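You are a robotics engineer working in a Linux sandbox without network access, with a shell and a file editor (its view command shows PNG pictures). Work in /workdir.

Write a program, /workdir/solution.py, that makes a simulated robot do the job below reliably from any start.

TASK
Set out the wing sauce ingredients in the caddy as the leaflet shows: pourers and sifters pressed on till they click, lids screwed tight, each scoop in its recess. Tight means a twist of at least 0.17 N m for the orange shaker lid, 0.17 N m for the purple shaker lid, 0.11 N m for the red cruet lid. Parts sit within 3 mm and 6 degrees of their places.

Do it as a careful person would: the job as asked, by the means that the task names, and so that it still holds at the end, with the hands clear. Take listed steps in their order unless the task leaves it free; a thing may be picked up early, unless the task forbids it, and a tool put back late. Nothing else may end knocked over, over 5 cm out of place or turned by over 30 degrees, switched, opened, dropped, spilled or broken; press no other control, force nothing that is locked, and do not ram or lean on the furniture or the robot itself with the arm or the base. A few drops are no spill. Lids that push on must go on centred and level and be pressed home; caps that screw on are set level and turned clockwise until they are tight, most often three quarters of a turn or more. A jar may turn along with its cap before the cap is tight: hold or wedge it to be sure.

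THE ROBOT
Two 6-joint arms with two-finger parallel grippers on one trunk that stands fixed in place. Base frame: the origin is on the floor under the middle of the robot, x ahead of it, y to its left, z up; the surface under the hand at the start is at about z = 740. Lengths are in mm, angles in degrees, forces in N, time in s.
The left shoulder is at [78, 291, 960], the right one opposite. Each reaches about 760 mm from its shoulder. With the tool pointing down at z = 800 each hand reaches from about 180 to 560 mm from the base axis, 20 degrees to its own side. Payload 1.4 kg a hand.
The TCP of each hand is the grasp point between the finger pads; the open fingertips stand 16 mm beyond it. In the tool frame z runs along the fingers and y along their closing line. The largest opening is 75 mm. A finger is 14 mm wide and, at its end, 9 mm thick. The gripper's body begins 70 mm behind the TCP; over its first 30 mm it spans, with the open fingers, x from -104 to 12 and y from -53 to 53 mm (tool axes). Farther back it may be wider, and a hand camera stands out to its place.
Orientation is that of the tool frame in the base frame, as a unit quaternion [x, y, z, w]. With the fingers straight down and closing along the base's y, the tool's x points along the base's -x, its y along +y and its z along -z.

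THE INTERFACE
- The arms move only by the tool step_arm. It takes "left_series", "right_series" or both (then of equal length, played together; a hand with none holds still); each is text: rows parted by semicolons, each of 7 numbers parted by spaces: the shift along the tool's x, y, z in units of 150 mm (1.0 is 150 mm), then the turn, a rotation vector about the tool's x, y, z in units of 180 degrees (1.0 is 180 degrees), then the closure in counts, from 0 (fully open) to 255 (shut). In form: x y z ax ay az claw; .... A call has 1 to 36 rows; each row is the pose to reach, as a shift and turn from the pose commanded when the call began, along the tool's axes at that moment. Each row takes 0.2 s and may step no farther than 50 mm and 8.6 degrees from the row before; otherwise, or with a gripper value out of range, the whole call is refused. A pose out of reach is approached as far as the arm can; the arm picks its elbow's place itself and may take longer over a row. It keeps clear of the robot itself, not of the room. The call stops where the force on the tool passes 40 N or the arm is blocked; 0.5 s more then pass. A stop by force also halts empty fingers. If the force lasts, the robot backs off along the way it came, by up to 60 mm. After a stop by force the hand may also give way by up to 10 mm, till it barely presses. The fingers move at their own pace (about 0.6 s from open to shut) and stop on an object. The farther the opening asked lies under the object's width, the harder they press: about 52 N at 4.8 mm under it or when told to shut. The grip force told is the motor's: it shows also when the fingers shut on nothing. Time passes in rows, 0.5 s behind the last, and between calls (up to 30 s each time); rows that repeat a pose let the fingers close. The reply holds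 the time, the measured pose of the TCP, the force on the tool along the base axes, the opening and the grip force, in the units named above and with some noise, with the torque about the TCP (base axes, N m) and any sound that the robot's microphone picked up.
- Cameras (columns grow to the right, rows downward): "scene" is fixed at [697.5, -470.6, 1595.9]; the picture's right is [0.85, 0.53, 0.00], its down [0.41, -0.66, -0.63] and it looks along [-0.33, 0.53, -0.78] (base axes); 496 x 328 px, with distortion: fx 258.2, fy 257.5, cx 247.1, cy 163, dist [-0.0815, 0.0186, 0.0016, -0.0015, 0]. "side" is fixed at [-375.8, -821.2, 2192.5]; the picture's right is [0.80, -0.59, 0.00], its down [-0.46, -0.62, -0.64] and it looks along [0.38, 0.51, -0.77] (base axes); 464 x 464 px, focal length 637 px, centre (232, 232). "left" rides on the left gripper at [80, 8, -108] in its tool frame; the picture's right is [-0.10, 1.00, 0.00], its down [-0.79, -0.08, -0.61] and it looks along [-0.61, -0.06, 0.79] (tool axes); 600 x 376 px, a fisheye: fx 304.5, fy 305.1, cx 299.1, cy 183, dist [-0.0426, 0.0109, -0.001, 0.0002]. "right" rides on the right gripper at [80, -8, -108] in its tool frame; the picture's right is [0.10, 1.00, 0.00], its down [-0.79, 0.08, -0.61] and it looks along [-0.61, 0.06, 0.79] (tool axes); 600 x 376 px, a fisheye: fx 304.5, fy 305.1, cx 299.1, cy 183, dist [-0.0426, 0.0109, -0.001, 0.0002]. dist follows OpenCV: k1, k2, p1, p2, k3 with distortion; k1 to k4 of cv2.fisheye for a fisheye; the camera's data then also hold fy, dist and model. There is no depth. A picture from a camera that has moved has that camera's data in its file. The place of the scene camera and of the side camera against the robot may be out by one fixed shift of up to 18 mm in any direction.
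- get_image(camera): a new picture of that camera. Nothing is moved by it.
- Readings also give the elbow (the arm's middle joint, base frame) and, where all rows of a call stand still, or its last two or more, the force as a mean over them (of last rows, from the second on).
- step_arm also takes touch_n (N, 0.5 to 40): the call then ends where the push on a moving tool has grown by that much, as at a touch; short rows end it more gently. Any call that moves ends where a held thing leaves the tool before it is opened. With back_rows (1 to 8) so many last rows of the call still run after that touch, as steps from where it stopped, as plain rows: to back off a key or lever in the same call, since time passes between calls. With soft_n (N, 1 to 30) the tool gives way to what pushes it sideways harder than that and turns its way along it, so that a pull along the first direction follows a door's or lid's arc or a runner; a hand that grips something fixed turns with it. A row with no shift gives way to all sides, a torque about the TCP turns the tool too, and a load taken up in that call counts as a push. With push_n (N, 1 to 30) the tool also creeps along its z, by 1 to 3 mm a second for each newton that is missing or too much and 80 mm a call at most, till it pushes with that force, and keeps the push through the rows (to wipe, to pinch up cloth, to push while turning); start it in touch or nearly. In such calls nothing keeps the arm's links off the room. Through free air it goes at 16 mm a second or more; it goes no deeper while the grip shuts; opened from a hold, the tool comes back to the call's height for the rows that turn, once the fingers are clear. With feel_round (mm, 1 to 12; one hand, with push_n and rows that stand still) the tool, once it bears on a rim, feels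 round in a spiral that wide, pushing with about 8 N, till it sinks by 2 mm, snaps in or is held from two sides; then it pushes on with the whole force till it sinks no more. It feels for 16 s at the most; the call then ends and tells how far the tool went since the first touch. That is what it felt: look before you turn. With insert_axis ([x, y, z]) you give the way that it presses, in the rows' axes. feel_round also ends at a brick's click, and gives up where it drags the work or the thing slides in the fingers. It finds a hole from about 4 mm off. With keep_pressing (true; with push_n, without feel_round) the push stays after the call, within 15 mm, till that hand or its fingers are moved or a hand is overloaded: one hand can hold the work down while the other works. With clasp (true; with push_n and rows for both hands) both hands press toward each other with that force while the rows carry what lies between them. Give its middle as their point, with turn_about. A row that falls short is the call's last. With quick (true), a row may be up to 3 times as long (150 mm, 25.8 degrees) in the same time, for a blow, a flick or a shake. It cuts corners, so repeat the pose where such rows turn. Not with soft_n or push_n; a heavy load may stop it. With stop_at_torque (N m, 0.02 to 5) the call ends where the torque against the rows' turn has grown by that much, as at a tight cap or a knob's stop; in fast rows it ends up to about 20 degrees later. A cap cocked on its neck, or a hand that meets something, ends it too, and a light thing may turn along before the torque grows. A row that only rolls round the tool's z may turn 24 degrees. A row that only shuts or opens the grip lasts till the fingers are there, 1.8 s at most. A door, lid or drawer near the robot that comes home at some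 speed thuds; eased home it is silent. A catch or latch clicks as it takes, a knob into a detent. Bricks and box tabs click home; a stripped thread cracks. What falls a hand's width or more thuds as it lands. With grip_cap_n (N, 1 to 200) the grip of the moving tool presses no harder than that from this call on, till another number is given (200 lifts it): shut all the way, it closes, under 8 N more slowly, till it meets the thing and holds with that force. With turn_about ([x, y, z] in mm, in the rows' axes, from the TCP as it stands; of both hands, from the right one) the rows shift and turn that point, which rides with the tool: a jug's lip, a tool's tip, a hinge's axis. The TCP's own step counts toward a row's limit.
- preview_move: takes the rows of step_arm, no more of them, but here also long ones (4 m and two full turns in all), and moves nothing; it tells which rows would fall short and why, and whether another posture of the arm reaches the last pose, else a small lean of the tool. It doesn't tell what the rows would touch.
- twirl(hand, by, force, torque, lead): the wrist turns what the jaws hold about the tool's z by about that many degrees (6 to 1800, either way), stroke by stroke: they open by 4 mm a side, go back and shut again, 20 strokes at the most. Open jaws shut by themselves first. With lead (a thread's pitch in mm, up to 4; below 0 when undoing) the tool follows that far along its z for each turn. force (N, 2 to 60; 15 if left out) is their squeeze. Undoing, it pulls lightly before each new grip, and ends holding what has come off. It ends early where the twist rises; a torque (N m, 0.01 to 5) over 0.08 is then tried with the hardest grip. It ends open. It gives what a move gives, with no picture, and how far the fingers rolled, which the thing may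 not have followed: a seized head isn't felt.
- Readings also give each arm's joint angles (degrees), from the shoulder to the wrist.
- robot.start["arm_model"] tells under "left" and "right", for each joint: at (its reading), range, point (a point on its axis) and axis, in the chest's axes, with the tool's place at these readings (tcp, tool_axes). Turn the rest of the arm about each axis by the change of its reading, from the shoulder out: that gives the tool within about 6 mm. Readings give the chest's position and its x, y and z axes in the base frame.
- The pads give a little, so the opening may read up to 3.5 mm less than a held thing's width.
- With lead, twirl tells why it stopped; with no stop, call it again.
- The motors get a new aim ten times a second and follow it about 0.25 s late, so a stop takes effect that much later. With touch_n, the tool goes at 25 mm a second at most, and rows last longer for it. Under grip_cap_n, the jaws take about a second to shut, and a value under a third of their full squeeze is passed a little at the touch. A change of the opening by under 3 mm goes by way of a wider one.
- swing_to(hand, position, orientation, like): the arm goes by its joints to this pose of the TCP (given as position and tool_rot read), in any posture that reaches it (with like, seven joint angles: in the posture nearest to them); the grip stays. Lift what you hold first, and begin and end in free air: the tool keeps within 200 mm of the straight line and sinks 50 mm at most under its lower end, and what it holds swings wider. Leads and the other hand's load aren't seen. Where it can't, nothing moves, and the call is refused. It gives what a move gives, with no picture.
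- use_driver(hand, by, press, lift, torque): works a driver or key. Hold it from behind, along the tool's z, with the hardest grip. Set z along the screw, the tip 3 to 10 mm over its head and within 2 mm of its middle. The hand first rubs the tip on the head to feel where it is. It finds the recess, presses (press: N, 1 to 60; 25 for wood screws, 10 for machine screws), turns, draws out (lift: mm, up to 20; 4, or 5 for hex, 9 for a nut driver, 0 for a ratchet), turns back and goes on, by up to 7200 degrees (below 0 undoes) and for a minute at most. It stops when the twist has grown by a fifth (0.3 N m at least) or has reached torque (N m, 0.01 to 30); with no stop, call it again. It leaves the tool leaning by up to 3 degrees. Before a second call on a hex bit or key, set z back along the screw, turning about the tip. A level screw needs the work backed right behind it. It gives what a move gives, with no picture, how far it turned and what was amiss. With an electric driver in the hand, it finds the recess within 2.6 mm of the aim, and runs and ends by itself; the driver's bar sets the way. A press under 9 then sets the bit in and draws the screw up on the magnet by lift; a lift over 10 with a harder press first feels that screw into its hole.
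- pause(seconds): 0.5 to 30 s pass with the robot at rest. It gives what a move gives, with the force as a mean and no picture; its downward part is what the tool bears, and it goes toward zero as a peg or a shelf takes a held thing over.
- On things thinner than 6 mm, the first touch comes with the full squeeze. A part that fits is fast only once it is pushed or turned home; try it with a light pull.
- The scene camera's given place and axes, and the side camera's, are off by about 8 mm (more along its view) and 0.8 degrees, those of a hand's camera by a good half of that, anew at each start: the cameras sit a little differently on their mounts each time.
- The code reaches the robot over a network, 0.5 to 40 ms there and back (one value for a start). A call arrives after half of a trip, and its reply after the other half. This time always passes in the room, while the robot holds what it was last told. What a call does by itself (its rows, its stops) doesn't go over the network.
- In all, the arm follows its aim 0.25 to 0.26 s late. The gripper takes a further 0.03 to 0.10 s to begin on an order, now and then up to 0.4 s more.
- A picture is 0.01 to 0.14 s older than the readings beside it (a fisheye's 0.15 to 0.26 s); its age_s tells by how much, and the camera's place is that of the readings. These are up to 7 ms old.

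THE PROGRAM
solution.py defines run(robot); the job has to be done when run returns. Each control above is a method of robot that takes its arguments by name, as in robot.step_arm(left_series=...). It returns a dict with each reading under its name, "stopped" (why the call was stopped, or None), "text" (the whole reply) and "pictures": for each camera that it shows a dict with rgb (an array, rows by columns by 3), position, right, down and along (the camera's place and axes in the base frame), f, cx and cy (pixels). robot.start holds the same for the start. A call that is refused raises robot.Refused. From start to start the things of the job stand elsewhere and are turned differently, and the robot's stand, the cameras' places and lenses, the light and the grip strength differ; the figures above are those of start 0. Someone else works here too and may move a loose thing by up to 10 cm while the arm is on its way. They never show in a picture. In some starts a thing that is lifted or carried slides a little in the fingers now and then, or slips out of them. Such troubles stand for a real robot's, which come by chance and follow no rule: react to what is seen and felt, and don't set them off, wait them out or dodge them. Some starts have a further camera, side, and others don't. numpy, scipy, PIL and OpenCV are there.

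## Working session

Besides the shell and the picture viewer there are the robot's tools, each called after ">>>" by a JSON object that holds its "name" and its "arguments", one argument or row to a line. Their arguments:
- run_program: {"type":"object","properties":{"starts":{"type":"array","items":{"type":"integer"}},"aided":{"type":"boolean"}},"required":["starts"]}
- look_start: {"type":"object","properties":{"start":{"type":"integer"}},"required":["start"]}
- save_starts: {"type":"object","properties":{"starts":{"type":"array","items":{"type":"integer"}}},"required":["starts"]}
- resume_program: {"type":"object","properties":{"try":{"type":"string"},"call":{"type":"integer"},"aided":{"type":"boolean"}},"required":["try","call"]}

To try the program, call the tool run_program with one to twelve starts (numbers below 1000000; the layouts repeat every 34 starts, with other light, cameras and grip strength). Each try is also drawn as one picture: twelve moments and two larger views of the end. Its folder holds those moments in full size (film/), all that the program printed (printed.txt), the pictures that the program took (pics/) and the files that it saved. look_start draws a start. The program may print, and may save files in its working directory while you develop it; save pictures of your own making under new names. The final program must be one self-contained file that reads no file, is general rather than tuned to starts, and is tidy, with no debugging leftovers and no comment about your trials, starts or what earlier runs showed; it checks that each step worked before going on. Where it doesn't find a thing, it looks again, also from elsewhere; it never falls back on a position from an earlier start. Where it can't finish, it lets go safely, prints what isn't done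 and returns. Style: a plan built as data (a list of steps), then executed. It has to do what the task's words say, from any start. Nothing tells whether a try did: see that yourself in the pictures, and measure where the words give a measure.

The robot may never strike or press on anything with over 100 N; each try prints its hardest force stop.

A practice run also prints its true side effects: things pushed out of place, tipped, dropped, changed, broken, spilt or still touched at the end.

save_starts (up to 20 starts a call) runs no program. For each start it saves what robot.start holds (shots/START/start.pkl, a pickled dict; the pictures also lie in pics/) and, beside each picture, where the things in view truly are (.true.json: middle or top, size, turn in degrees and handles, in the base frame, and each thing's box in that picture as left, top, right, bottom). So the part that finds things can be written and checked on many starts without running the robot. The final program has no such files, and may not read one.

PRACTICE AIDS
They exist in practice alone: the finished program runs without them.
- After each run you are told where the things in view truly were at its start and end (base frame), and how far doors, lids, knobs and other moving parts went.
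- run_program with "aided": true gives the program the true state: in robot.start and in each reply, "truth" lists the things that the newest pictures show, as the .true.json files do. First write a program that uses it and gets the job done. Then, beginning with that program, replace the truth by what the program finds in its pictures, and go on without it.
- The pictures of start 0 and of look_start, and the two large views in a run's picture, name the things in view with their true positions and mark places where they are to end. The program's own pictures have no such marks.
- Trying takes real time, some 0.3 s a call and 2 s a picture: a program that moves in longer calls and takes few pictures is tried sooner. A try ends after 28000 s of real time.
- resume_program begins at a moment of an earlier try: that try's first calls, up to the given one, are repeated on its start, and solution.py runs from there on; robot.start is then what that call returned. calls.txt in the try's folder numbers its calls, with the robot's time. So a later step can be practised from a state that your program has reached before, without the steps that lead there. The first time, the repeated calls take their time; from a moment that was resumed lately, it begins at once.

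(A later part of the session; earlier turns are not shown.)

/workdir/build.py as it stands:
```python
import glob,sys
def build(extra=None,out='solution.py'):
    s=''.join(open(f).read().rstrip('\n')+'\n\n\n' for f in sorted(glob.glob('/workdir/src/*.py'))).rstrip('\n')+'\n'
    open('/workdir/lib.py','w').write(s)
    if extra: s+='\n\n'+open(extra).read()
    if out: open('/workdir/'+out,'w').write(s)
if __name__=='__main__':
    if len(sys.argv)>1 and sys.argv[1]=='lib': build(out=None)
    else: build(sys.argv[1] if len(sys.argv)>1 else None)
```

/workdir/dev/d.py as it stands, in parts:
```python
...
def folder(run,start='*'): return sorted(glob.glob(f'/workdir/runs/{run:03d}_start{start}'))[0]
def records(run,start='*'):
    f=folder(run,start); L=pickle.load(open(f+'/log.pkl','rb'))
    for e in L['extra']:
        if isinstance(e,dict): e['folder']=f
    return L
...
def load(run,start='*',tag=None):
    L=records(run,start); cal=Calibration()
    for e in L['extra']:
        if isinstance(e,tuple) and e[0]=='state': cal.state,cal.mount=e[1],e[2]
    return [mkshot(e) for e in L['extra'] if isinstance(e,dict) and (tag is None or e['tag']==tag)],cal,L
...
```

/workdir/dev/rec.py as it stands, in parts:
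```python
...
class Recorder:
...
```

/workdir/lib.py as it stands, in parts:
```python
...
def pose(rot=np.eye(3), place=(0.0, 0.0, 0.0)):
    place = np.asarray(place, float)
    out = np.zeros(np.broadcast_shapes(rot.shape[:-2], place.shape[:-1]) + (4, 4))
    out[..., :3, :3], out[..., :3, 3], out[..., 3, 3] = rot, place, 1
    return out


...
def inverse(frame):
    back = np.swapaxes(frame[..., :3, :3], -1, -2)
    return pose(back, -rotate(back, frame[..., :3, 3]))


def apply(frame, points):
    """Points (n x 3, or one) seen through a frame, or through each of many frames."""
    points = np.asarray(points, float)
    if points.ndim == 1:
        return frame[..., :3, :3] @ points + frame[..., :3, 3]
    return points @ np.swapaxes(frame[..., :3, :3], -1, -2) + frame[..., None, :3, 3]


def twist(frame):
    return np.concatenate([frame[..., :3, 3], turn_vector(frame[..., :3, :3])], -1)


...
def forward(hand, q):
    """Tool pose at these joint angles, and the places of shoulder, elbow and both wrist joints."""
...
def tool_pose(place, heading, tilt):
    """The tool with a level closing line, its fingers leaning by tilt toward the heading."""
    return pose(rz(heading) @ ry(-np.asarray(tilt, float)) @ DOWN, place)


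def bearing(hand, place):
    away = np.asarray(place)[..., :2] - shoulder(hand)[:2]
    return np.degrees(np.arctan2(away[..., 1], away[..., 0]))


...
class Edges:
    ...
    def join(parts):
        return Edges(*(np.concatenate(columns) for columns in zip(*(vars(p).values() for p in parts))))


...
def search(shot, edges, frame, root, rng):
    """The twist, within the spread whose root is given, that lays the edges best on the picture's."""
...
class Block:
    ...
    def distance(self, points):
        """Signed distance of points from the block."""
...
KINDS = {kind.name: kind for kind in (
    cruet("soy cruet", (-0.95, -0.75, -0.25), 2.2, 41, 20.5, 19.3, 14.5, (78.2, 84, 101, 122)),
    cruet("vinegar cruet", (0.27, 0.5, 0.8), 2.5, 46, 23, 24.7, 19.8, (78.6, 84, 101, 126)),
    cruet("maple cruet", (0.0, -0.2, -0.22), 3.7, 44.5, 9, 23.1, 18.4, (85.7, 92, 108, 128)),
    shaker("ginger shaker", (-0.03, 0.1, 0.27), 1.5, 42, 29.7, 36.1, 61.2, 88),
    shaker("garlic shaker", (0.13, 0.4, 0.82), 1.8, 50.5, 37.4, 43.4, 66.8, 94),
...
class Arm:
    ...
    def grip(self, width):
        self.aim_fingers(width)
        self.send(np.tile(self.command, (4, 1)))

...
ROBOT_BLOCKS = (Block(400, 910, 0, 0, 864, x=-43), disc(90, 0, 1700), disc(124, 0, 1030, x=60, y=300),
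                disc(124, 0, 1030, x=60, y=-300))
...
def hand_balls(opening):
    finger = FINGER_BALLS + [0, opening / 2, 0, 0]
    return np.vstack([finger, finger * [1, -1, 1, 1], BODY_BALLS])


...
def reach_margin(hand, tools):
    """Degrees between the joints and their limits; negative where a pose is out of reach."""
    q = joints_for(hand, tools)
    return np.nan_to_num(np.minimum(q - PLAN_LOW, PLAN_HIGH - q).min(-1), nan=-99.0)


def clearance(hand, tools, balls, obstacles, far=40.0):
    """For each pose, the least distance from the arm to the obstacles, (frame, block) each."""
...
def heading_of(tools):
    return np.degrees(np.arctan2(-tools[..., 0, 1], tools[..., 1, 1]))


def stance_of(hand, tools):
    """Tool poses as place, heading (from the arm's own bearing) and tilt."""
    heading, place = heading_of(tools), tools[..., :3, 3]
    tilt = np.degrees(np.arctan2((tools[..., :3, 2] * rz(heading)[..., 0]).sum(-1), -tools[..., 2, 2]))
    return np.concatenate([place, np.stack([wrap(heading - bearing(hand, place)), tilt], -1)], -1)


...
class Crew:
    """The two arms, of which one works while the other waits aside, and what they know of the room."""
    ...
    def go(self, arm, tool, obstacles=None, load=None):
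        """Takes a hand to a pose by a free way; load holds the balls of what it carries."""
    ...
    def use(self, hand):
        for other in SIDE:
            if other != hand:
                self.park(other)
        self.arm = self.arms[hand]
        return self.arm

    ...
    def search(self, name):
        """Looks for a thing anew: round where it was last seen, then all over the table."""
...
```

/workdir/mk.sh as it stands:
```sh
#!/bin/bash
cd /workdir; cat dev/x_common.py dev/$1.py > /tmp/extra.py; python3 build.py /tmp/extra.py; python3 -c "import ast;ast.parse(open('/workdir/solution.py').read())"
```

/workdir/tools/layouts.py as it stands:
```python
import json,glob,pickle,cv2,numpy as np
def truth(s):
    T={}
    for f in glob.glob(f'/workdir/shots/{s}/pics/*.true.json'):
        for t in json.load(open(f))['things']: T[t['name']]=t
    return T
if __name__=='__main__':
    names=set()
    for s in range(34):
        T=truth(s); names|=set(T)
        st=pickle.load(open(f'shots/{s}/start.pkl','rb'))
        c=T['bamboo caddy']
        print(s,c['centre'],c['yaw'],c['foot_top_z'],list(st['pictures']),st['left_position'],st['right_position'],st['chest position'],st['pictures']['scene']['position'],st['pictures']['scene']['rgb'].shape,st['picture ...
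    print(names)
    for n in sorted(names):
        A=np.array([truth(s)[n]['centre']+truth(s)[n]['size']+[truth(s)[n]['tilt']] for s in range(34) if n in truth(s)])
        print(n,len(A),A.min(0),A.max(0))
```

View /workdir/view/a.png

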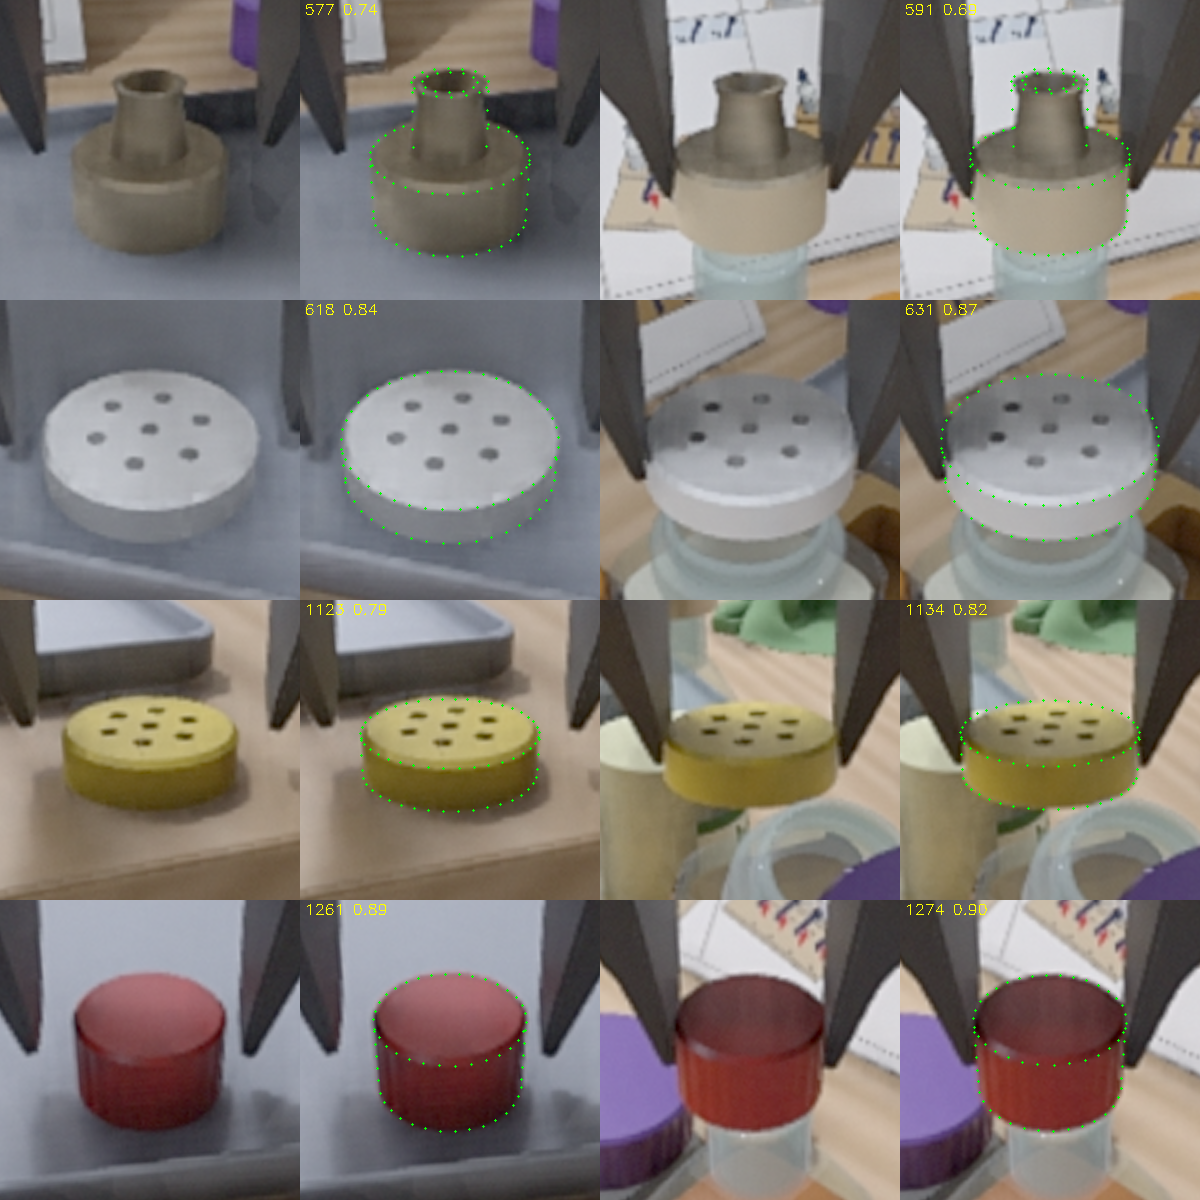

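View /workdir/view/b.png

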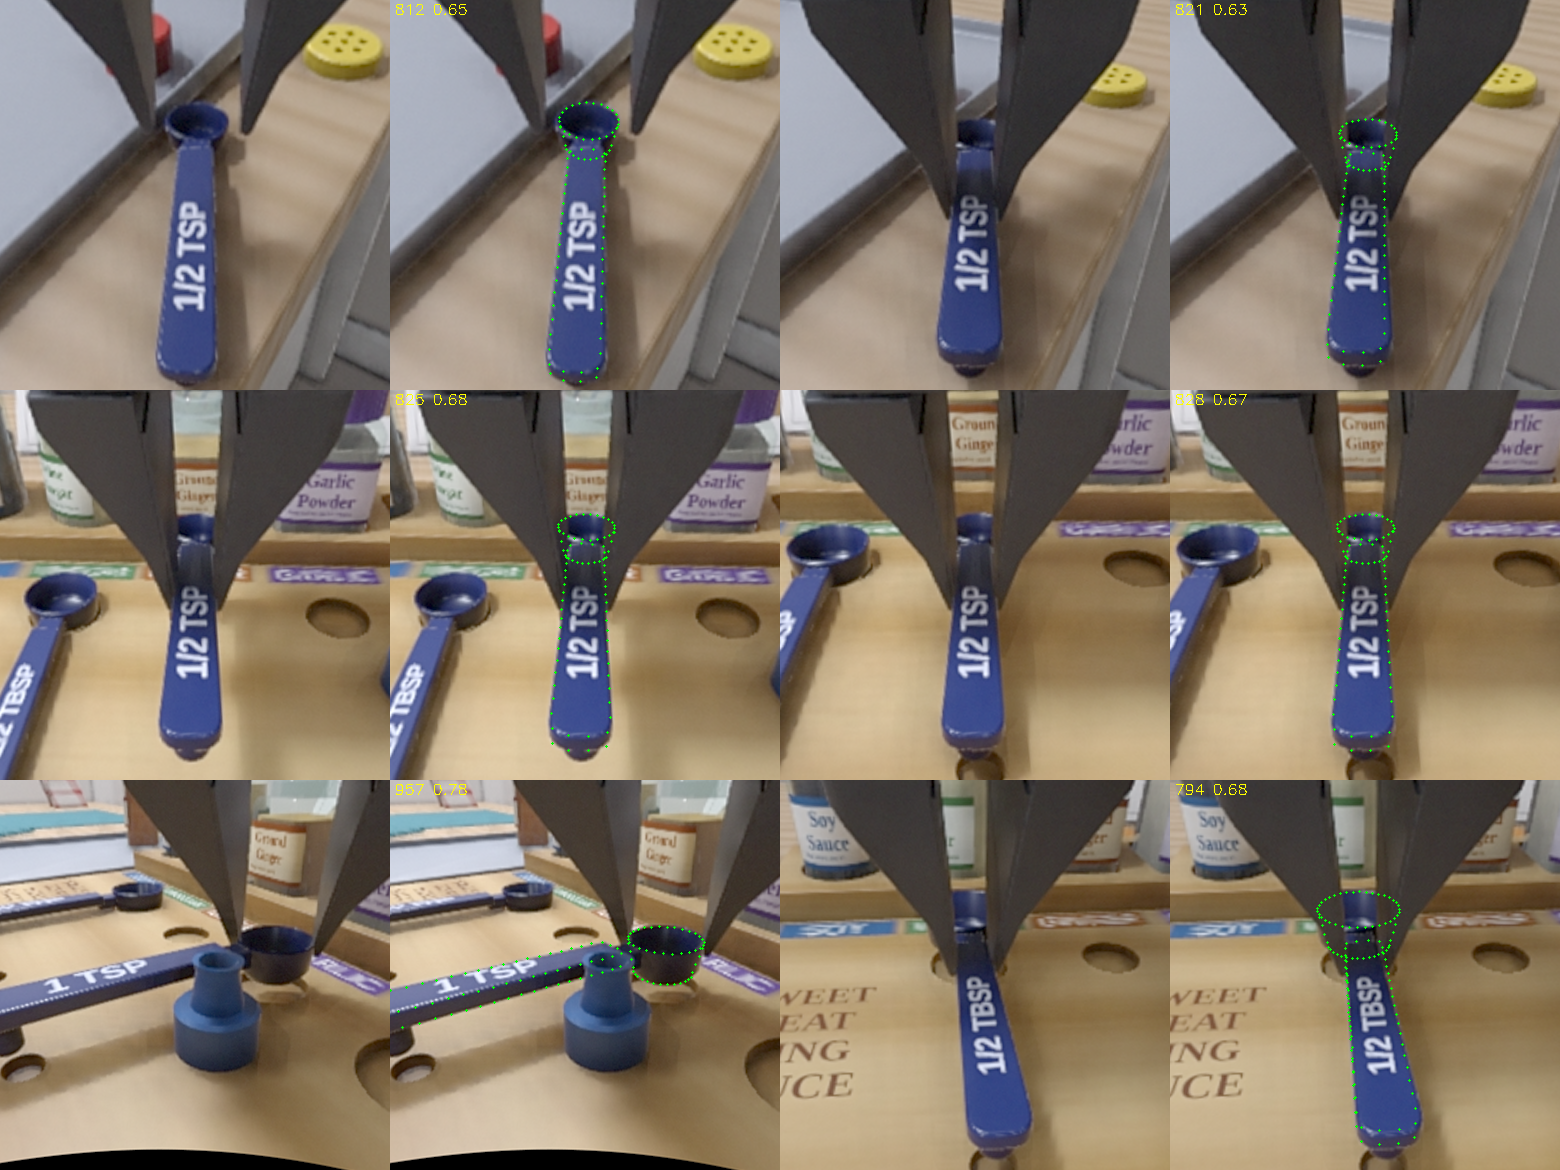

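```bash
cd /workdir && grep -n -A3 "^97[3-9]\|^98[0-5]" runs/030_start0/printed.txt | cut -c1-150 | sed -n 5,24p; awk '$1+0>=1448 || NR>800' runs/030_start0/printed.txt | cut -c1-170 | grep -v "caddy sup" | head -40; ./py <<'E'
L=records(30)['log']
for i in list(range(972,980))+list(range(1486,1492)):
    n,k,r,t=L[i]; print(i+1,n,r.get('stopped'),[x for x in r if 'out' in x],r.get('left_position'),r.get('left_joint angles'),r.get('right_position'),r.get('right_joint angles'),r.get('right_contact_force'))
E
```

```text
480-CK 973 before tablespoon scoop
481:973 take TB left
482-tablespoon scoop: stopped in row 31 (left hand): the arm was blocked (arm near the robot's body); the commanded pose is now the measured one
483:976 take TB left
484-tablespoon scoop: left hand out of reach, approached as far as the arm can
485:978 take TB left
486-tablespoon scoop: left hand out of reach, approached as far as the arm can
487:980 take TB left
488-tablespoon scoop: left hand out of reach, approached as far as the arm can
489:982 take TB left
490-tablespoon scoop: left hand out of reach, approached as far as the arm can
491:984 take TB left
492-tablespoon scoop: left hand out of reach, approached as far as the arm can
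493-986 STEP set_in tablespoon scoop False 13 calls cpu 27
494-CK 986 before ginger shaker
1448 take hts right
1451    see hts ok sup 0.61 seen 1.00 ch [-1.4  0.9  0.6  0.5  0.3  0.7] lean 0.5 err [1.1 6.  0.6]
1455    see hts ok sup 0.60 seen 1.00 ch [ 0.2  0.   0.4  0.1  0.4 -0. ] lean 0.9 err [1.3 6.1 1. ]
1457   closed off [-0.4 -0.3 -0.2] opening 12.8 / 12.5 F [-0.6 -0.1  0.1]
1459    see hts ok sup 0.55 seen 0.38 ch [-0.3  0.2  0.6 -0.4  0.  -0.1] lean 0.8 err [0.2 4.  1.7]
1460   taken stance [ 370. -317.  799.   29.   10.] open 12.8 in hand [-73.2  -0.2  36.1] F [ 0.2  0.1 -0.6] true [445.   75.1  35. ] yaw 26 tilt 1
1463    see hts ok sup 0.60 seen 0.42 ch [ 0.3  0.2 -0.1 -0.1 -0.   0. ] lean 0.8 err [1.3 4.6 1.2]
1466    caddy --
1466    see hts ok sup 0.53 seen 0.39 ch [-0.1  0.   0.  -0.1  0.   0. ] lean 0.3 err [-0.1  4.5  1.8]
1466   approach off [-1.8 -2.5  9.8 -0.2  0.2  0. ] push -0.1 heard '' stop None [29. 10.] true [445.   73.1   8. ] yaw 26 tilt 0
1469   descend off [ 0.5  1.9  2.9  0.5 -0.1  0. ] push 3.8 heard '' stop None  true [444.9  77.1   1. ] yaw 26 tilt 1
1471   let_go off [ 0.1  0.5  3.  -0.1  0.1 -0.2] push -0.2 heard '' stop None  true [445.   75.1   0. ] yaw 26 tilt 0
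1472 take hts right
1475    see hts ok sup 0.61 seen 1.00 ch [-1.  -1.4  0.6 -1.  -0.2  0.7] lean 0.7 err [0.1 4.2 0.6]
1479    see hts ok sup 0.61 seen 1.00 ch [-0.1 -1.1  1.3 -0.6 -0.1  0.1] lean 1.3 err [0.5 3.2 1.9]
1483   closed off [-0.2  0.3  0.3] opening 12.8 / 12.5 F [-0.6  0.   0.5]
1485    see hts ok sup 0.61 seen 0.41 ch [0.3 0.2 0.3 0.1 0.1 0.1] lean 1.4 err [1.3 2.8 2. ]
1486   taken stance [ 368. -317.  801.   29.    9.] open 12.8 in hand [-72.4  -0.2  37.3] F [ 0.  -0.2 -0.9] true [444.   74.1  33. ] yaw 26 tilt 0
1489    see hts ok sup 0.62 seen 0.47 ch [ 1.7  0.4  1.   0.8  1.7 -2. ] lean 2.1 err [ 1.1 -0.3  3.1]
    raise LinAlgError("SVD did not converge")
numpy.linalg.LinAlgError: SVD did not converge

During handling of the above exception, another exception occurred:

Traceback (most recent call last):
  File "solution.py", line 2292, in run
    carry_out(robot,CREW,LEFT)
    ~~~~~~~~~^^^^^^^^^^^^^^^^^
  File "solution.py", line 2158, in carry_out
    work(crew, left)
    ~~~~^^^^^^^^^^^^
  File "solution.py", line 2146, in work
    if persist(crew, step.action, step, 6):
       ~~~~~~~^^^^^^^^^^^^^^^^^^^^^^^^^^^^
  File "solution.py", line 2220, in <lambda>
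    new=lambda *a,**k: f(old,*a,**k)
                       ~^^^^^^^^^^^^
  File "solution.py", line 2273, in _
    r=old(crew,action,step,tries)
973 get_image None [] None None None None None
974 step_arm None ["right joints allow a turn about the tool's z of"] [184.0, 533.1, 1001.3] [-62.1, 5.3, 0.0, 93.8, 78.0, 89.9, -0.3] [174.4, -530.1, 1003.5] [-63.6, 5.1, 0.0, 93.7, 79.7, 89.7, -0.8] [-0.4, 0.3, 0.3]
975 step_arm stopped in row 31 (left hand): the arm was blocked (arm near the robot's body); the commanded pose is now the measured one ["left joints allow a turn about the tool's z of"] [215.2, -68.5, 827.9] [59.1, 22.6, 0.0, 118.0, 15.0, 58.8, -52.6] [174.7, -530.4, 1003.6] [-63.6, 5.0, 0.0, 93.7, 79.6, 89.7, -0.8] [-0.7, 0.1, 0.3]
976 step_arm None ["left joints allow a turn about the tool's z of"] [217.4, -65.1, 868.5] [58.5, 17.3, 0.0, 114.6, 23.6, 58.7, -52.7] [174.7, -530.3, 1003.6] [-63.6, 5.0, 0.0, 93.7, 79.6, 89.7, -0.8] [0.1, 0.1, -0.1]
977 step_arm None ['left hand out of reach, approached as far as the arm can', "left joints allow a turn about the tool's z of"] [214.5, -82.0, 826.9] [59.8, 25.0, 0.0, 114.9, 15.7, 57.7, -53.8] [174.7, -530.3, 1003.6] [-63.6, 5.0, 0.0, 93.7, 79.6, 89.7, -0.8] [0.0, 0.7, 0.5]
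978 step_arm None ["left joints allow a turn about the tool's z of"] [215.7, -82.4, 863.2] [59.6, 20.9, 0.0, 111.2, 23.6, 57.7, -53.9] [174.7, -530.3, 1003.6] [-63.6, 5.0, 0.0, 93.7, 79.6, 89.7, -0.8] [-0.4, 0.5, -0.6]
979 step_arm None ['left hand out of reach, approached as far as the arm can', "left joints allow a turn about the tool's z of"] [210.5, -85.0, 829.6] [60.6, 22.4, 0.0, 120.3, 6.2, 59.8, -42.5] [174.7, -530.3, 1003.6] [-63.6, 5.0, 0.0, 93.7, 79.6, 89.7, -0.8] [-0.2, -0.8, 0.7]
980 step_arm None ["left joints allow a turn about the tool's z of"] [211.5, -83.5, 866.9] [60.3, 17.7, 0.0, 116.7, 15.0, 59.7, -42.7] [174.7, -530.3, 1003.6] [-63.6, 5.0, 0.0, 93.7, 79.6, 89.7, -0.8] [-0.2, -0.1, 0.3]
1487 step_arm None ["right joints allow a turn about the tool's z of"] [180.9, 533.5, 1005.4] [-62.3, 5.0, 0.0, 93.1, 78.8, 90.4, -0.3] [297.5, 173.4, 824.0] [61.3, 70.4, 0.0, 28.9, 73.7, 96.7, 61.9] [-0.5, -2.1, -0.1]
1488 pause None [] [180.9, 533.5, 1005.4] [-62.3, 5.0, 0.0, 93.1, 78.8, 90.4, -0.3] [297.5, 173.5, 824.0] [61.3, 70.4, 0.0, 28.9, 73.7, 96.7, 61.9] [-0.4, -0.9, -0.5]
1489 get_image None [] None None None None None
1490 step_arm None ["right joints allow a turn about the tool's z of"] [180.9, 533.5, 1005.4] [-62.3, 5.0, 0.0, 93.1, 78.8, 90.4, -0.3] [293.9, 172.7, 799.9] [61.6, 78.9, 0.0, 17.2, 79.2, 96.4, 60.1] [0.5, -0.6, 0.2]
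1491 pause None [] [180.9, 533.5, 1005.4] [-62.3, 5.0, 0.0, 93.1, 78.8, 90.4, -0.3] [293.8, 172.7, 799.8] [61.6, 78.9, 0.0, 17.2, 79.2, 96.4, 60.1] [0.6, -0.2, 0.0]
1492 get_image None [] None None None None None
```

```bash
cd /workdir && ./py <<'E'
for q in ([59.1,22.6,118.0,15.0,58.8,-52.6],[59.8,25.0,114.9,15.7,57.7,-53.8],[60.6,22.4,120.3,6.2,59.8,-42.5],[58.5,17.3,114.6,23.6,58.7,-52.7]):
    T,ch=forward('left',q); print(T[:3,3],stance_of('left',T)[3:],heading_of(T),'chain',ch[1:].round(0).tolist())
    B=hand_balls(25); P=apply(T,B[:,:3]); 
    for b in ROBOT_BLOCKS:
        dd=b.distance(P)-B[:,3]; print('   ',dd.min().round(1),B[dd.argmin()],P[dd.argmin()],'arm',clearance('left',T,B,[(pose(),b)],200))
E
grep -n "preview" dev/*.py | head; sed -n 1,30p dev/x3.py | cut -c1-250; python3 -c "
from PIL import Image
im=Image.open('/workdir/runs/030_start0/film/'+sorted(__import__('os').listdir('/workdir/runs/030_start0/film'))[0]); print(im.size)"; ls runs/030_start0/film
```

```text
[215.   -68.51 828.03] [-50.58  38.8 ] -117.76918374702709 chain [[122.0, 196.0, 1204.0], [226.0, 23.0, 1052.0], [242.0, -4.0, 985.0]]
    29.4 [-37.  -20.5 -37.    9. ] [192.31 -62.98 879.15] arm 29
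    118.3 [-90. -40. -79.  15.] [165.64 -65.91 944.21] arm 118
    241.1 [  87.    0. -118.   24.] [279.64  57.62 865.51] arm 200
    179.6 [-90. -13. -79.  15.] [189.51 -78.48 945.34] arm 179
[214.41 -82.3  827.09] [-51.81  39.62] -119.81690891942412 chain [[126.0, 186.0, 1199.0], [229.0, 10.0, 1051.0], [244.0, -16.0, 983.0]]
    28.9 [-37.  -20.5 -37.    9. ] [192.12 -75.21 878.19] arm 28
    122.3 [-90. -40. -79.  15.] [165.58 -76.22 943.36] arm 122
    255.6 [  87.    0. -118.   24.] [283.73  41.92 862.53] arm 200
    169.8 [-90. -13. -79.  15.] [188.98 -89.63 944.61] arm 169
[210.39 -84.96 829.55] [-42.33  42.25] -110.99251127436277 chain [[119.0, 195.0, 1204.0], [216.0, 24.0, 1046.0], [234.0, -9.0, 982.0]]
    25.7 [ -2. -40. -79.  15.] [189.8  -21.77 888.11] arm 25
    123.8 [-60. -40. -79.  15.] [173.27 -61.43 927.07] arm 120
    235.1 [  87.    0. -118.   24.] [261.03  49.55 858.43] arm 200
    164.9 [-90. -40. -79.  15.] [164.72 -81.94 947.23] arm 164
[217.61 -65.31 868.85] [-50.62  38.93] -117.28301853426409 chain [[111.0, 216.0, 1212.0], [228.0, 26.0, 1093.0], [244.0, 0.0, 1026.0]]
    37.1 [ -2.5 -17.   11.3   4.5] [198.65 -65.7  860.9 ] arm 37
    119.5 [-90. -40. -79.  15.] [168.17 -62.8  985.  ] arm 119
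    239.3 [  87.    0. -118.   24.] [281.17  61.46 906.02] arm 200
    183.7 [-90. -40. -79.  15.] [168.17 -62.8  985.  ] arm 183
dev/x3.py:13:                r=robot.preview_move(right_series='; '.join(' '.join('%.5f'%v for v in q)+' 0' for q in n))
def run(robot):
    robot=Recorder(robot); cal=Calibration(); arms={h:Arm(robot,h,cal) for h in SIDE}
    try:
        a=arms['right']; joint(arms['left'],tool_pose([150,620,1000],75,0)); joint(a,tool_pose([330,-250,950],0,0))
        import re
        for hd,tilt in((0,0),(0,30),(90,0)):
          print('heading',hd,'tilt',tilt)
          for z in range(750,1001,25):
            o=''
            for y in range(-500,101,50):
                rows=np.array([tool_pose([x,y,z],hd,tilt) for x in range(330,40,-10)])
                n=twist(inverse(a.command)@rows)/[150,150,150,180,180,180]
                r=robot.preview_move(right_series='; '.join(' '.join('%.5f'%v for v in q)+' 0' for q in n))
                t=r.get('right hand would fall short',''); m=re.search(r"row (\d+): ([^;]*)",t)
                o+=' %4s'%('-' if not m else str(340-10*int(m.group(1)))+('b' if 'body' in m.group(2) else 'o'))
                if z==800 and y in(-300,0,-500) and hd==0 and tilt==0: robot.extra.append(r['text'])
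            print(z,o)
        print(*robot.extra,sep='\n')
    finally: robot.save()
(640, 400)
00_0s.png
01_60s.png
02_124s.png
03_241s.png
04_375s.png
05_584s.png
06_888s.png
07_1095s.png
08_1351s.png
09_1663s.png
10_2167s.png
11_2600s.png
```

```bash
cd /workdir && cut -c1-400 runs/010_start0/printed.txt | head -50; ./py <<'E'
from layouts import truth
rows=[]
for s in range(34):
    T=truth(s)
    for n,t in T.items():
        if n in KINDS and t['centre'][0]<250: rows.append((t['centre'][0],t['centre'][1],t['yaw'],s,n))
for r in sorted(rows)[:22]: print(r)
E
```

```text
heading 0 tilt 0
750     - 170b 250b 250b 250b 250b 250b 250b 250b 250b 250b 250b 250b
775     - 160b 170b 180b 200b 190b 170b 170b 170b 170b 170b 170b 170b
800     - 160b 160b 160b 210b 200b 160b 160b 160b 160b 160b 160b 160b
825     - 160b 160b 180b 220b 210b 170b 160b 160b 160b 160b 160b 160b
850     - 160b 160b 190b 220b 210b 170b 170b 160b 160b 160b 160b 160b
875     - 160b 160b 180b 220b 200b 160b 160b 150b 160b 160b 160b 130b
900     -    - 120b 150b 200b 180b 120b  70b    -    -  80b  60b 330o
925     -    - 120b 130b 180b 130b 120b    -    -    -  80b  60b 330o
950     -    - 110b 130b 150b 130b 110b    -    -    -  80b 330o 330o
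975     -    - 100b 130b 120b 130b 100b    -    -    -  80b 330o 330o
1000     -    - 100o 130o 140o 130o 100o    -    -    - 330o 330o 330o
heading 0 tilt 30
750     - 220b 310b 310b 310b 310b 310b 310b 310b 310b 310b 310b 310b
775     - 220b 310b 310b 310b 310b 310b 310b 310b 310b 310b 310b 310b
800     - 200b 310b 310b 310b 310b 310b 310b 310b 310b 310b 310b 310b
825     - 180b 210b 240b 250b 240b 230b 180b 180b 180b 180b 180b 180b
850     - 170b 170b 220b 250b 240b 170b 170b 170b 170b 170b 170b 170b
875     - 150b 150b 240b 270b 260b 150b 150b 150b 150b 150b 150b 150b
900     -    - 150b 240b 270b 260b 150b  60b  60b  60b 130b 110b    -
925     -    - 140b 220b 260b 250b 140b    -  60b  60b 130b 110b    -
950     -    - 120b 130b 250b 220b 120b    -  60b  60b 130b 100b    -
975     -  50o 100o 120o 210b 120o 100o  50o  60b  60b 130b 110b    -
1000   50o  90o 120o 120o 100o 120o 120o  90o  60b  60b 130b 110b  90o
heading 90 tilt 0
750  330o 250o 220b 220b 220b 220b 220b 220b 220b 220b 220b 220b 220b
775  330o 250o 220b 220b 220b 220b 220b 220b 220b 220b 220b 220b 220b
800  330o 250o 220b 220b 220b 220b 220b 220b 220b 220b 220b 220b 220b
825  330o 250o 220b 220b 220b 220b 220b 220b 210b 210b 210b 210b 210b
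850  330o 250o 200b 200b 200b 200b 200b 200b 200b 200b 200b 200b 200b
875  330o 250o 200b 200b 200b 200b 200b 200b 200b 200b 200b 200b 330o
900  330o 250o 180b 190b 180b 170b 120b  70b    -    -    -    - 330o
925  330o 250o 180b 180b 180b 170b  90b    -    -    -    -    - 330o
950  330o 250o 170b 180b 170b 160b  60b    -    -    -    - 330o 330o
975  330o 250o 160o 160b 170b 150b    -    -    -    -    - 330o 330o
1000  330o 250o 180o 190o 180o 150o    -    -    -    - 330o 330o 330o
every row is in reach
right hand would fall short: row 13, 14, 15, 16, 17, 18, 19, 20, 21, 22, 23, 24, 25, 26, 27, 28, 29 (row 13: the arm would meet the robot's body; short by 8.0 mm and 0.0 degrees; no clear posture reaches the last pose from here)
right hand would fall short: row 18, 19, 20, 21, 22, 23, 24, 25, 26, 27, 28, 29 (row 18: the arm would meet the robot's body; short by 13.0 mm and 0.0 degrees; no clear posture reaches the last pose from here)
(173.0, -63.0, -177.0, 11, 'beige pourer')
(183.0, -124.0, -36.0, 23, 'beige pourer')
(190.0, 96.0, 118.0, 10, 'ginger shaker')
(197.0, -3.0, 17.0, 28, 'teaspoon scoop')
(197.0, 116.0, -164.0, 30, 'ginger shaker')
(200.0, 325.0, -149.0, 10, 'soy cruet')
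(205.0, -297.0, -160.0, 11, 'blue pourer')
(214.0, 91.0, -55.0, 7, 'purple shaker lid')
(217.0, -55.0, -177.0, 18, 'half teaspoon scoop')
(217.0, 35.0, 26.0, 24, 'beige pourer')
(220.0, -35.0, -180.0, 0, 'tablespoon scoop')
(220.0, 340.0, -176.0, 31, 'soy cruet')
(221.0, -47.0, 113.0, 9, 'blue pourer')
(225.0, -218.0, 5.0, 15, 'half tablespoon scoop')
(225.0, 110.0, -150.0, 15, 'ginger shaker')
(228.0, -58.0, 2.0, 16, 'half teaspoon scoop')
(231.0, -43.0, -26.0, 24, 'blue pourer')
(237.0, -87.0, -51.0, 25, 'white sifter')
(238.0, 138.0, -157.0, 18, 'ginger shaker')
(241.0, 11.0, 78.0, 31, 'beige pourer')
(242.0, -48.0, -34.0, 21, 'purple shaker lid')
(244.0, -67.0, 2.0, 6, 'half tablespoon scoop')
```

```bash
cd /workdir && cat > dev/x11.py <<'E'
def run(robot):
    import re
    robot=Recorder(robot); crew=Crew(robot); rng=np.random.default_rng(int(abs(robot.start['left_position'][1])*10)); out=[]
    crew.use('right'); a=crew.arms['right']; crew.go(a,tool_pose([330,-150,1000],20,0))
    for k in range(260):
        if k==130: a.grip(20)
        y=rng.uniform(-420,170); z=rng.choice([755,765,785,825,860,890])+rng.uniform(-5,5); rel=rng.uniform(-100,100); tilt=rng.uniform(-20,45)
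        hd=bearing('right',[200,y,0])+rel
        xs=np.arange(310,140,-5.); rows=np.array([tool_pose([310,y,950],hd,tilt)]+[tool_pose([x,y,z],hd,tilt) for x in xs])
        if reach_margin('right',rows[[0,1,-8]]).min()<-5: continue
        n=twist(inverse(forward('right',a.command)[0])@rows)/[150,150,150,180,180,180]
        try: r=robot.preview_move(right_series='; '.join(' '.join('%.5f'%v for v in q)+' %d'%a.closure for q in n))
        except robot.Refused as e: print(e); continue
        t=r.get('right hand would fall short',''); out.append((rows,a.opening,t))
    pickle.dump(out,open('map.pkl','wb')); print(len(out))
E
./mk.sh x11
```

```text
(no output)
```

>>> {"name": "run_program", "arguments": {
  "starts": [0,1],
  "aided": true
}}

```text
start 0: the program ran to its end; ended at 10 s after 194 calls; force stops 0; side effects: none; picture: runs/031_start0/film.png
truly, at the start (base frame, mm): bamboo caddy middle [380.0, 159.0, 757.0], turned -91.0 degrees; soy cruet middle [434.0, 489.0, 805.0], turned -63.0 degrees; vinegar cruet middle [303.0, 439.0, 807.0], turned 92.0 degrees; ginger shaker middle [295.0, 616.0, 784.0], turned 0.0 degrees; garlic shaker middle [614.0, 501.0, 787.0], turned -62.0 degrees; maple cruet middle [528.0, 499.0, 808.0], turned 59.0 degrees; half tablespoon scoop middle [345.0, -57.0, 752.0], turned -99.0 degrees; half teaspoon scoop middle [402.0, -312.0, 748.0], turned -61.0 degrees; teaspoon scoop middle [264.0, -183.0, 752.0], turned -73.0 degrees; tablespoon scoop middle [220.0, -35.0, 750.0], turned -180.0 degrees; blue pourer middle [277.0, -313.0, 754.0], turned 118.0 degrees; beige pourer middle [528.0, -92.0, 758.0], turned 131.0 degrees; yellow sifter middle [528.0, -316.0, 745.0], turned -118.0 degrees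; orange shaker lid middle [540.0, 106.0, 750.0], turned 82.0 degrees; white sifter middle [455.0, -72.0, 749.0], turned -90.0 degrees; purple shaker lid middle [620.0, -169.0, 750.0], turned -39.0 degrees
truly, at the end (base frame, mm): bamboo caddy middle [380.0, 159.0, 757.0], turned -91.0 degrees; soy cruet middle [434.0, 489.0, 805.0], turned -63.0 degrees; vinegar cruet middle [303.0, 439.0, 807.0], turned 92.0 degrees; ginger shaker middle [295.0, 616.0, 784.0], turned 0.0 degrees; garlic shaker middle [614.0, 501.0, 787.0], turned -62.0 degrees; maple cruet middle [528.0, 499.0, 808.0], turned 59.0 degrees; half tablespoon scoop middle [345.0, -57.0, 752.0], turned -99.0 degrees; half teaspoon scoop middle [402.0, -312.0, 748.0], turned -61.0 degrees; teaspoon scoop middle [264.0, -183.0, 752.0], turned -73.0 degrees; tablespoon scoop middle [220.0, -35.0, 750.0], turned -180.0 degrees; blue pourer middle [277.0, -313.0, 754.0], turned 118.0 degrees; beige pourer middle [528.0, -92.0, 758.0], turned 131.0 degrees; yellow sifter middle [528.0, -316.0, 745.0], turned -118.0 degrees; orange shaker lid middle [540.0, 106.0, 750.0], turned 82.0 degrees; white sifter middle [455.0, -72.0, 749.0], turned -90.0 degrees; purple shaker lid middle [620.0, -169.0, 750.0], turned -39.0 degrees
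191

start 1: the program ran to its end; ended at 10 s after 172 calls; force stops 0; side effects: none; picture: runs/031_start1/film.png
truly, at the start (base frame, mm): bamboo caddy middle [500.0, 10.0, 757.0], turned -90.0 degrees; soy cruet middle [735.0, 318.0, 801.0], turned -6.0 degrees; vinegar cruet middle [360.0, 335.0, 807.0], turned 131.0 degrees; ginger shaker middle [425.0, 256.0, 788.0], turned -78.0 degrees; garlic shaker middle [474.0, 486.0, 787.0], turned -159.0 degrees; maple cruet middle [555.0, 268.0, 808.0], turned 77.0 degrees; half tablespoon scoop middle [437.0, -223.0, 752.0], turned -90.0 degrees; half teaspoon scoop middle [406.0, -393.0, 752.0], turned 84.0 degrees; teaspoon scoop middle [436.0, -277.0, 752.0], turned -90.0 degrees; tablespoon scoop middle [569.0, -312.0, 754.0], turned -95.0 degrees; blue pourer middle [403.0, -467.0, 754.0], turned -47.0 degrees; beige pourer middle [644.0, -166.0, 754.0], turned 79.0 degrees; yellow sifter middle [710.0, -413.0, 745.0], turned 82.0 degrees; orange shaker lid middle [580.0, -464.0, 750.0], turned 64.0 degrees; white sifter middle [714.0, -284.0, 745.0], turned 174.0 degrees; purple shaker lid middle [339.0, -37.0, 750.0], turned -124.0 degrees
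truly, at the end (base frame, mm): bamboo caddy middle [500.0, 10.0, 757.0], turned -90.0 degrees; soy cruet middle [735.0, 318.0, 801.0], turned -6.0 degrees; vinegar cruet middle [360.0, 335.0, 807.0], turned 131.0 degrees; ginger shaker middle [425.0, 256.0, 788.0], turned -78.0 degrees; garlic shaker middle [474.0, 486.0, 787.0], turned -159.0 degrees; maple cruet middle [555.0, 268.0, 808.0], turned 77.0 degrees; half tablespoon scoop middle [437.0, -223.0, 752.0], turned -90.0 degrees; half teaspoon scoop middle [406.0, -393.0, 752.0], turned 84.0 degrees; teaspoon scoop middle [436.0, -277.0, 752.0], turned -90.0 degrees; tablespoon scoop middle [569.0, -312.0, 754.0], turned -95.0 degrees; blue pourer middle [403.0, -467.0, 754.0], turned -47.0 degrees; beige pourer middle [644.0, -166.0, 754.0], turned 79.0 degrees; yellow sifter middle [710.0, -413.0, 745.0], turned 82.0 degrees; orange shaker lid middle [580.0, -464.0, 750.0], turned 64.0 degrees; white sifter middle [714.0, -284.0, 745.0], turned 174.0 degrees; purple shaker lid middle [339.0, -37.0, 750.0], turned -124.0 degrees
169
```

```bash
cd /workdir && ./py <<'E'
import re,collections
D=[x for s in (0,1) for x in pickle.load(open(folder(31,s)+'/map.pkl','rb'))]
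C=collections.Counter(); rows=[]
for R,op,t in D:
    m=re.search(r"\(row (\d+): ([^;]*)",t); why=m.group(2) if m else '-'; C[why[:50]]+=1
    if m and 'body' in why and int(m.group(1))>2:
        k=int(m.group(1))-1; rows.append((R[k],op))
    elif not m: rows.append((R[-1],-op))
print(C)
pickle.dump(rows,open('/workdir/dev/robotmap.pkl','wb'))
for lo,hi in ((70,80),(10,30)):
  for use in (75,20):
    cl=np.array([clearance('right',T,hand_balls(use),[(pose(),b) for b in ROBOT_BLOCKS],200) for T,op in rows if lo<op<hi])
    print(lo,use,len(cl),np.percentile(cl,[0,5,25,50,75,95,100]))
A=[]
for T,op in rows:
    if op>0:
        B=hand_balls(75); P=apply(T,B[:,:3]); dd=np.array([b.distance(P)-B[:,3] for b in ROBOT_BLOCKS]); i,j=np.unravel_index(dd.argmin(),dd.shape)
        A.append((dd.min(),i,op,*B[j,:3],*P[j],heading_of(T),stance_of('right',T)[4],*T[:3,3]))
A=np.array(sorted(A)); print(A[::6].round(0))
E
```

```text
Counter({"the arm would meet the robot's body": 312, '-': 48})
70 75 134 [-22.   -17.    -4.75   3.     7.    11.    22.  ]
70 20 134 [-22.   -17.    -4.75  10.    22.75  30.    35.  ]
10 75 171 [-33. -18. -14.  -9.  -5.   0.   5.]
10 20 171 [-33. -16.  -6.   0.   3.  10.  17.]
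[[ -34.    3.   20.   87.    0. -118.  112. -305.  891.   -6.  -17.  160. -310.  752.]
 [ -21.    0.   20.    2.  -42.   11.  140. -412.  847.  -75.   20.  180. -400.  859.]
 [ -19.    0.   75.   87.    0. -118.   76. -163.  869.  -17.   36.  210. -204.  826.]
 [ -17.    0.   75.   87.    0. -118.  161. -101.  869.   25.    9.  255.  -57.  765.]
 [ -17.    3.   20.   87.    0. -118.  129. -306.  900.  -47.    5.  195. -376.  790.]
 [ -16.    0.   20.  -14.   44.  -21.  148. -126.  847.  104.   34.  190. -115.  822.]
 [ -16.    0.   20.   -4.   50.  -53.  153.  -20.  843.   53.   -1.  190.  -54.  790.]
 [ -15.    0.   20.    2.   42.   11.  138. -154.  853.   97.   35.  180. -153.  864.]
 [ -15.    0.   20.   87.    0. -118.  166. -158.  862.  -15.   11.  270. -186.  762.]
 [ -14.    0.   20.   87.    0. -118.  167. -135.  860.   56.   21.  235.  -32.  781.]
 [ -14.    3.   20.   -2.   40.  -79.  114. -267.  966.   87.   11.  155. -256.  888.]
 [ -13.    0.   75.   87.    0. -118.  168.   42.  822.   49.   29.  255.  143.  760.]
 [ -12.    0.   20.   -2.  -46.  -34.  154. -320.  857.  -68.   -0.  195. -301.  823.]
 [ -11.    0.   20.  -28.   44.  -23.  153. -110.  856.  105.   16.  200. -118.  827.]
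 [ -11.    0.   20.   -4.   50.  -53.  158. -210.  830.   84.  -17.  205. -234.  780.]
 [ -11.    3.   75.   87.    0. -118.  115. -351.  970.  -29.    2.  195. -395.  856.]
 [ -10.    0.   20.    0.   44.  -20.  154.  -38.  849.   56.    0.  190.  -62.  829.]
 [ -10.    3.   75.   87.    0. -118.  121. -346.  918.  -12.  -14.  175. -357.  782.]
 [  -9.    0.   20.   87.    0. -118.  171. -311.  870.  -51.    7.  235. -390.  763.]
 [  -9.    0.   20.  -90.   40.  -79.  163.    4.  854.  116.    6.  235.  -51.  765.]
 [  -8.    0.   75.   87.    0. -118.  173.   63.  852.   41.   20.  265.  142.  770.]
 [  -8.    0.   20.   -4.  -50.  -53.  161. -330.  833.  -37.    3.  190. -290.  780.]
 [  -7.    0.   75.   87.    0. -118.  153.  -62.  881.   46.   -3.  210.   -4.  758.]
 [  -7.    0.   20.   -2.  -46.  -34.  159. -121.  854.  -41.   28.  200.  -96.  823.]
 [  -6.    0.   75.   87.    0. -118.   81. -151.  882.   -9.   13.  190. -168.  785.]
 [  -6.    0.   20.    2.   42.   -7.  156.  156.  862.   12.   32.  170.  116.  858.]
 [  -6.    0.   20.  -66.   50.  -60.  163.   71.  842.  114.   29.  220.   66.  757.]
 [  -5.    0.   75.   87.    0. -118.  176. -103.  842.   17.   22.  295.  -67.  764.]
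 [  -5.    3.   20.   87.    0. -118.  102. -231.  970.   32.   19.  205. -167.  888.]
 [  -4.    0.   75.    2.  -42.   11.  157. -272.  755.  -24.  -19.  180. -236.  765.]
 [  -3.    0.   20.   -2.  -46.  -34.  163. -290.  861.  -16.    4.  175. -246.  827.]
 [  -3.    0.   20.    2.  -42.   -7.  159.  -37.  864.  -11.    3.  170.    4.  858.]
 [  -2.    0.   75.    2.  -42.   11.  159.  -67.  773.  -15.  -12.  175.  -28.  784.]
 [  -1.    0.   75.   87.    0. -118.  180.   31.  822.   66.   33.  235.  156.  770.]
 [  -1.    0.   20.  -20.   42.  -11.  153. -114.  868.  145.   -8.  195.  -92.  861.]
 [   1.    0.   75.    2.  -42.   -7.  163. -374.  863.  -91.   44.  205. -382.  860.]
 [   1.    0.   75.    2.   42.    3.  163. -139.  860.   86.    5.  205. -140.  863.]
 [   2.    0.   20.  -90.   40.  -79.  174.   44.  804.  158.  -17.  290.   40.  755.]
 [   2.    0.   75.  -66.  -50.  -60.  171. -430.  862. -101.   12.  230. -388.  790.]
 [   3.    0.   75.    2.  -42.   -7.  165.   22.  866.   -7.   25.  175.   64.  861.]
 [   4.    0.   75.    2.  -42.   11.  166. -202.  852.  -21.  -11.  185. -164.  863.]
 [   5.    0.   20.  -37.   46.  -37.  167.    9.  873.  148.   20.  210.   37.  826.]
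 [   5.    0.   75.   -4.   50.  -53.  174.  -82.  806.   72.   -1.  220. -102.  753.]
 [   6.    0.   75.  -20.   42.  -11.  165. -148.  872.  122.   12.  210. -140.  857.]
 [   7.    0.   75.   -4.  -50.  -53.  169. -228.  878.  -53.   16.  215. -207.  826.]
 [   7.    0.   75.  -20.  -42.  -11.  169. -407.  869. -131.  -14.  215. -418.  863.]
 [   8.    0.   75.  -66.   50.  -60.  177.  -88.  826.  101.   16.  235. -124.  751.]
 [   9.    0.   75.   -4.   50.  -53.  178.   24.  811.   74.   22.  230.   26.  761.]
 [  10.    0.   75.   -4.   50.  -53.  179. -139.  802.   65.  -19.  215. -179.  754.]
 [  11.    0.   75.  -66.   50.  -60.  180.    6.  866.  108.   31.  235.   -3.  781.]
 [  14.    0.   75.  -66.   50.  -60.  175. -156.  883.  121.    2.  250. -185.  820.]]
```

```bash
cd /workdir && ./py <<'E'
rows=pickle.load(open('/workdir/dev/robotmap.pkl','rb'))
A=[]
for T,op in rows:
    if op>0:
        B=hand_balls(op); P=apply(T,B[:,:3]); dd=np.array([b.distance(P)-B[:,3] for b in ROBOT_BLOCKS]); i,j=np.unravel_index(dd.argmin(),dd.shape)
        A.append((dd.min(),i,op,*B[j,:3],*P[j],heading_of(T),stance_of('right',T)[4],*T[:3,3]))
A=np.array(sorted(A)); print(A[-22:].round(0)); print(A[:12].round(0))
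L=records(30)['log']
for i in range(973,986): r=L[i][2]; print(i+1,r.get('left_width'),r.get('left_position'),[v for k,v in r.items() if 'hand out' in k])
E
```

```text
[[  11.    0.   20.  -37.   18.  -37.  176.   57.  869.  115.   11.  205.   38.  825.]
 [  11.    0.   20.   -4.   22.  -53.  176. -302.  877.   55.   -4.  190. -321.  824.]
 [  11.    0.   75.  -90.   40.  -79.  183.  -69.  829.  108.  -20.  255. -163.  785.]
 [  11.    0.   75.  -90.   40.  -79.  183.   34.  851.  138.   10.  265.   14.  757.]
 [  11.    0.   75.  -66.   50.  -60.  180.    6.  866.  108.   31.  235.   -3.  781.]
 [  11.    0.   20.  -37.   18.  -37.  176.  -99.  872.  105.   16.  200. -118.  827.]
 [  12.    0.   75.    2.  -42.   11.  173. -188.  813.  -54.  -12.  210. -168.  824.]
 [  12.    0.   20.  -28.   16.  -23.  176.  -85.  860.  112.   32.  195.  -89.  825.]
 [  12.    0.   75.  -66.   50.  -60.  181.  163.  860.  106.   20.  240.  137.  781.]
 [  12.    0.   75.  -66.   50.  -60.  181.  -61.  867.  107.  -11.  250. -120.  821.]
 [  12.    0.   75.  -66.  -50.  -60.  181. -401.  865. -114.   25.  240. -389.  782.]
 [  13.    0.   20.  -60.   40.  -79.  177. -203.  883.  125.   22.  225. -201.  788.]
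 [  13.    0.   75.  -66.   50.  -60.  177. -175.  879.  129.   -4.  260. -199.  824.]
 [  14.    0.   75.  -66.   50.  -60.  175. -156.  883.  121.    2.  250. -185.  820.]
 [  14.    0.   75.  -66.   50.  -60.  173.  -35.  885.  135.   -1.  255.  -47.  826.]
 [  14.    0.   20.  -66.   22.  -60.  173.  -88.  885.  120.   -0.  225. -134.  826.]
 [  15.    0.   20.  -66.   22.  -60.  180.  -55.  878.  136.   43.  200.  -44.  789.]
 [  15.    0.   20.  -37.   18.  -37.  180.   91.  872.  136.   33.  200.   97.  821.]
 [  16.    0.   75.  -90.   40.  -79.  187.  138.  870.  114.   16.  250.   94.  770.]
 [  18.    0.   20.  -37.   18.  -37.  182.   33.  873.  148.   20.  210.   37.  826.]
 [  18.    0.   75.  -66.   50.  -60.  187.  137.  857.  120.   41.  235.  153.  768.]
 [  22.    0.   75.  -66.   50.  -60.  191.   13.  845.  134.   40.  235.   39.  757.]]
[[ -34.    3.   20.   87.    0. -118.  112. -305.  891.   -6.  -17.  160. -310.  752.]
 [ -28.    3.   20.   87.    0. -118.  109. -268.  889.   16.    7.  205. -241.  782.]
 [ -23.    3.   75.   87.    0. -118.  107. -343.  885.   -3.   -4.  185. -347.  761.]
 [ -22.    1.   20.   87.    0. -118.   44.  -16.  893.  -23.   40.  175.  -72.  859.]
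 [ -22.    3.   75.   87.    0. -118.  106. -344.  882.    3.    3.  200. -340.  770.]
 [ -21.    3.   20.   87.    0. -118.  123. -284. 1020.  -24.   -6.  190. -314.  893.]
 [ -20.    0.   75.   87.    0. -118.  161.  -21.  866.    4.   22.  285.  -12.  789.]
 [ -19.    1.   20.   87.    0. -118.   43.   26.  934.    8.   25.  170.   44.  864.]
 [ -19.    0.   75.   87.    0. -118.   76. -163.  869.  -17.   36.  210. -204.  826.]
 [ -18.    0.   20.   87.    0. -118.  163. -117.  863.   18.   11.  265.  -83.  763.]
 [ -18.    0.   20.   87.    0. -118.  161.  -16.  868.   -2.   21.  285.  -20.  790.]
 [ -18.    0.   20.   87.    0. -118.  163. -181.  866.   59.   12.  220.  -86.  769.]]
974 24.0 [184.0, 533.1, 1001.3] []
975 51.1 [215.2, -68.5, 827.9] []
976 51.1 [217.4, -65.1, 868.5] []
977 51.1 [214.5, -82.0, 826.9] ["row 3 (row 3: the arm would meet the robot's body; short by 4.0 mm and 0.0 degrees)"]
978 51.1 [215.7, -82.4, 863.2] []
979 51.1 [210.5, -85.0, 829.6] ["row 4 (row 4: the arm would meet the robot's body; short by 13.0 mm and 3.0 degrees)"]
980 51.1 [211.5, -83.5, 866.9] []
981 51.1 [211.4, -84.5, 830.7] ["row 3 (row 3: the arm would meet the robot's body; short by 12.0 mm and 1.0 degrees)"]
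982 51.1 [213.6, -84.2, 868.9] []
983 51.1 [214.7, -84.6, 821.3] ["row 4 (row 4: the arm would meet the robot's body; short by 12.0 mm and 3.0 degrees)"]
984 51.1 [215.9, -85.5, 859.5] []
985 51.1 [215.0, -85.0, 820.3] ["row 3 (row 3: the arm would meet the robot's body; short by 8.0 mm and 1.0 degrees)"]
986 51.1 [217.3, -83.5, 854.8] []
```

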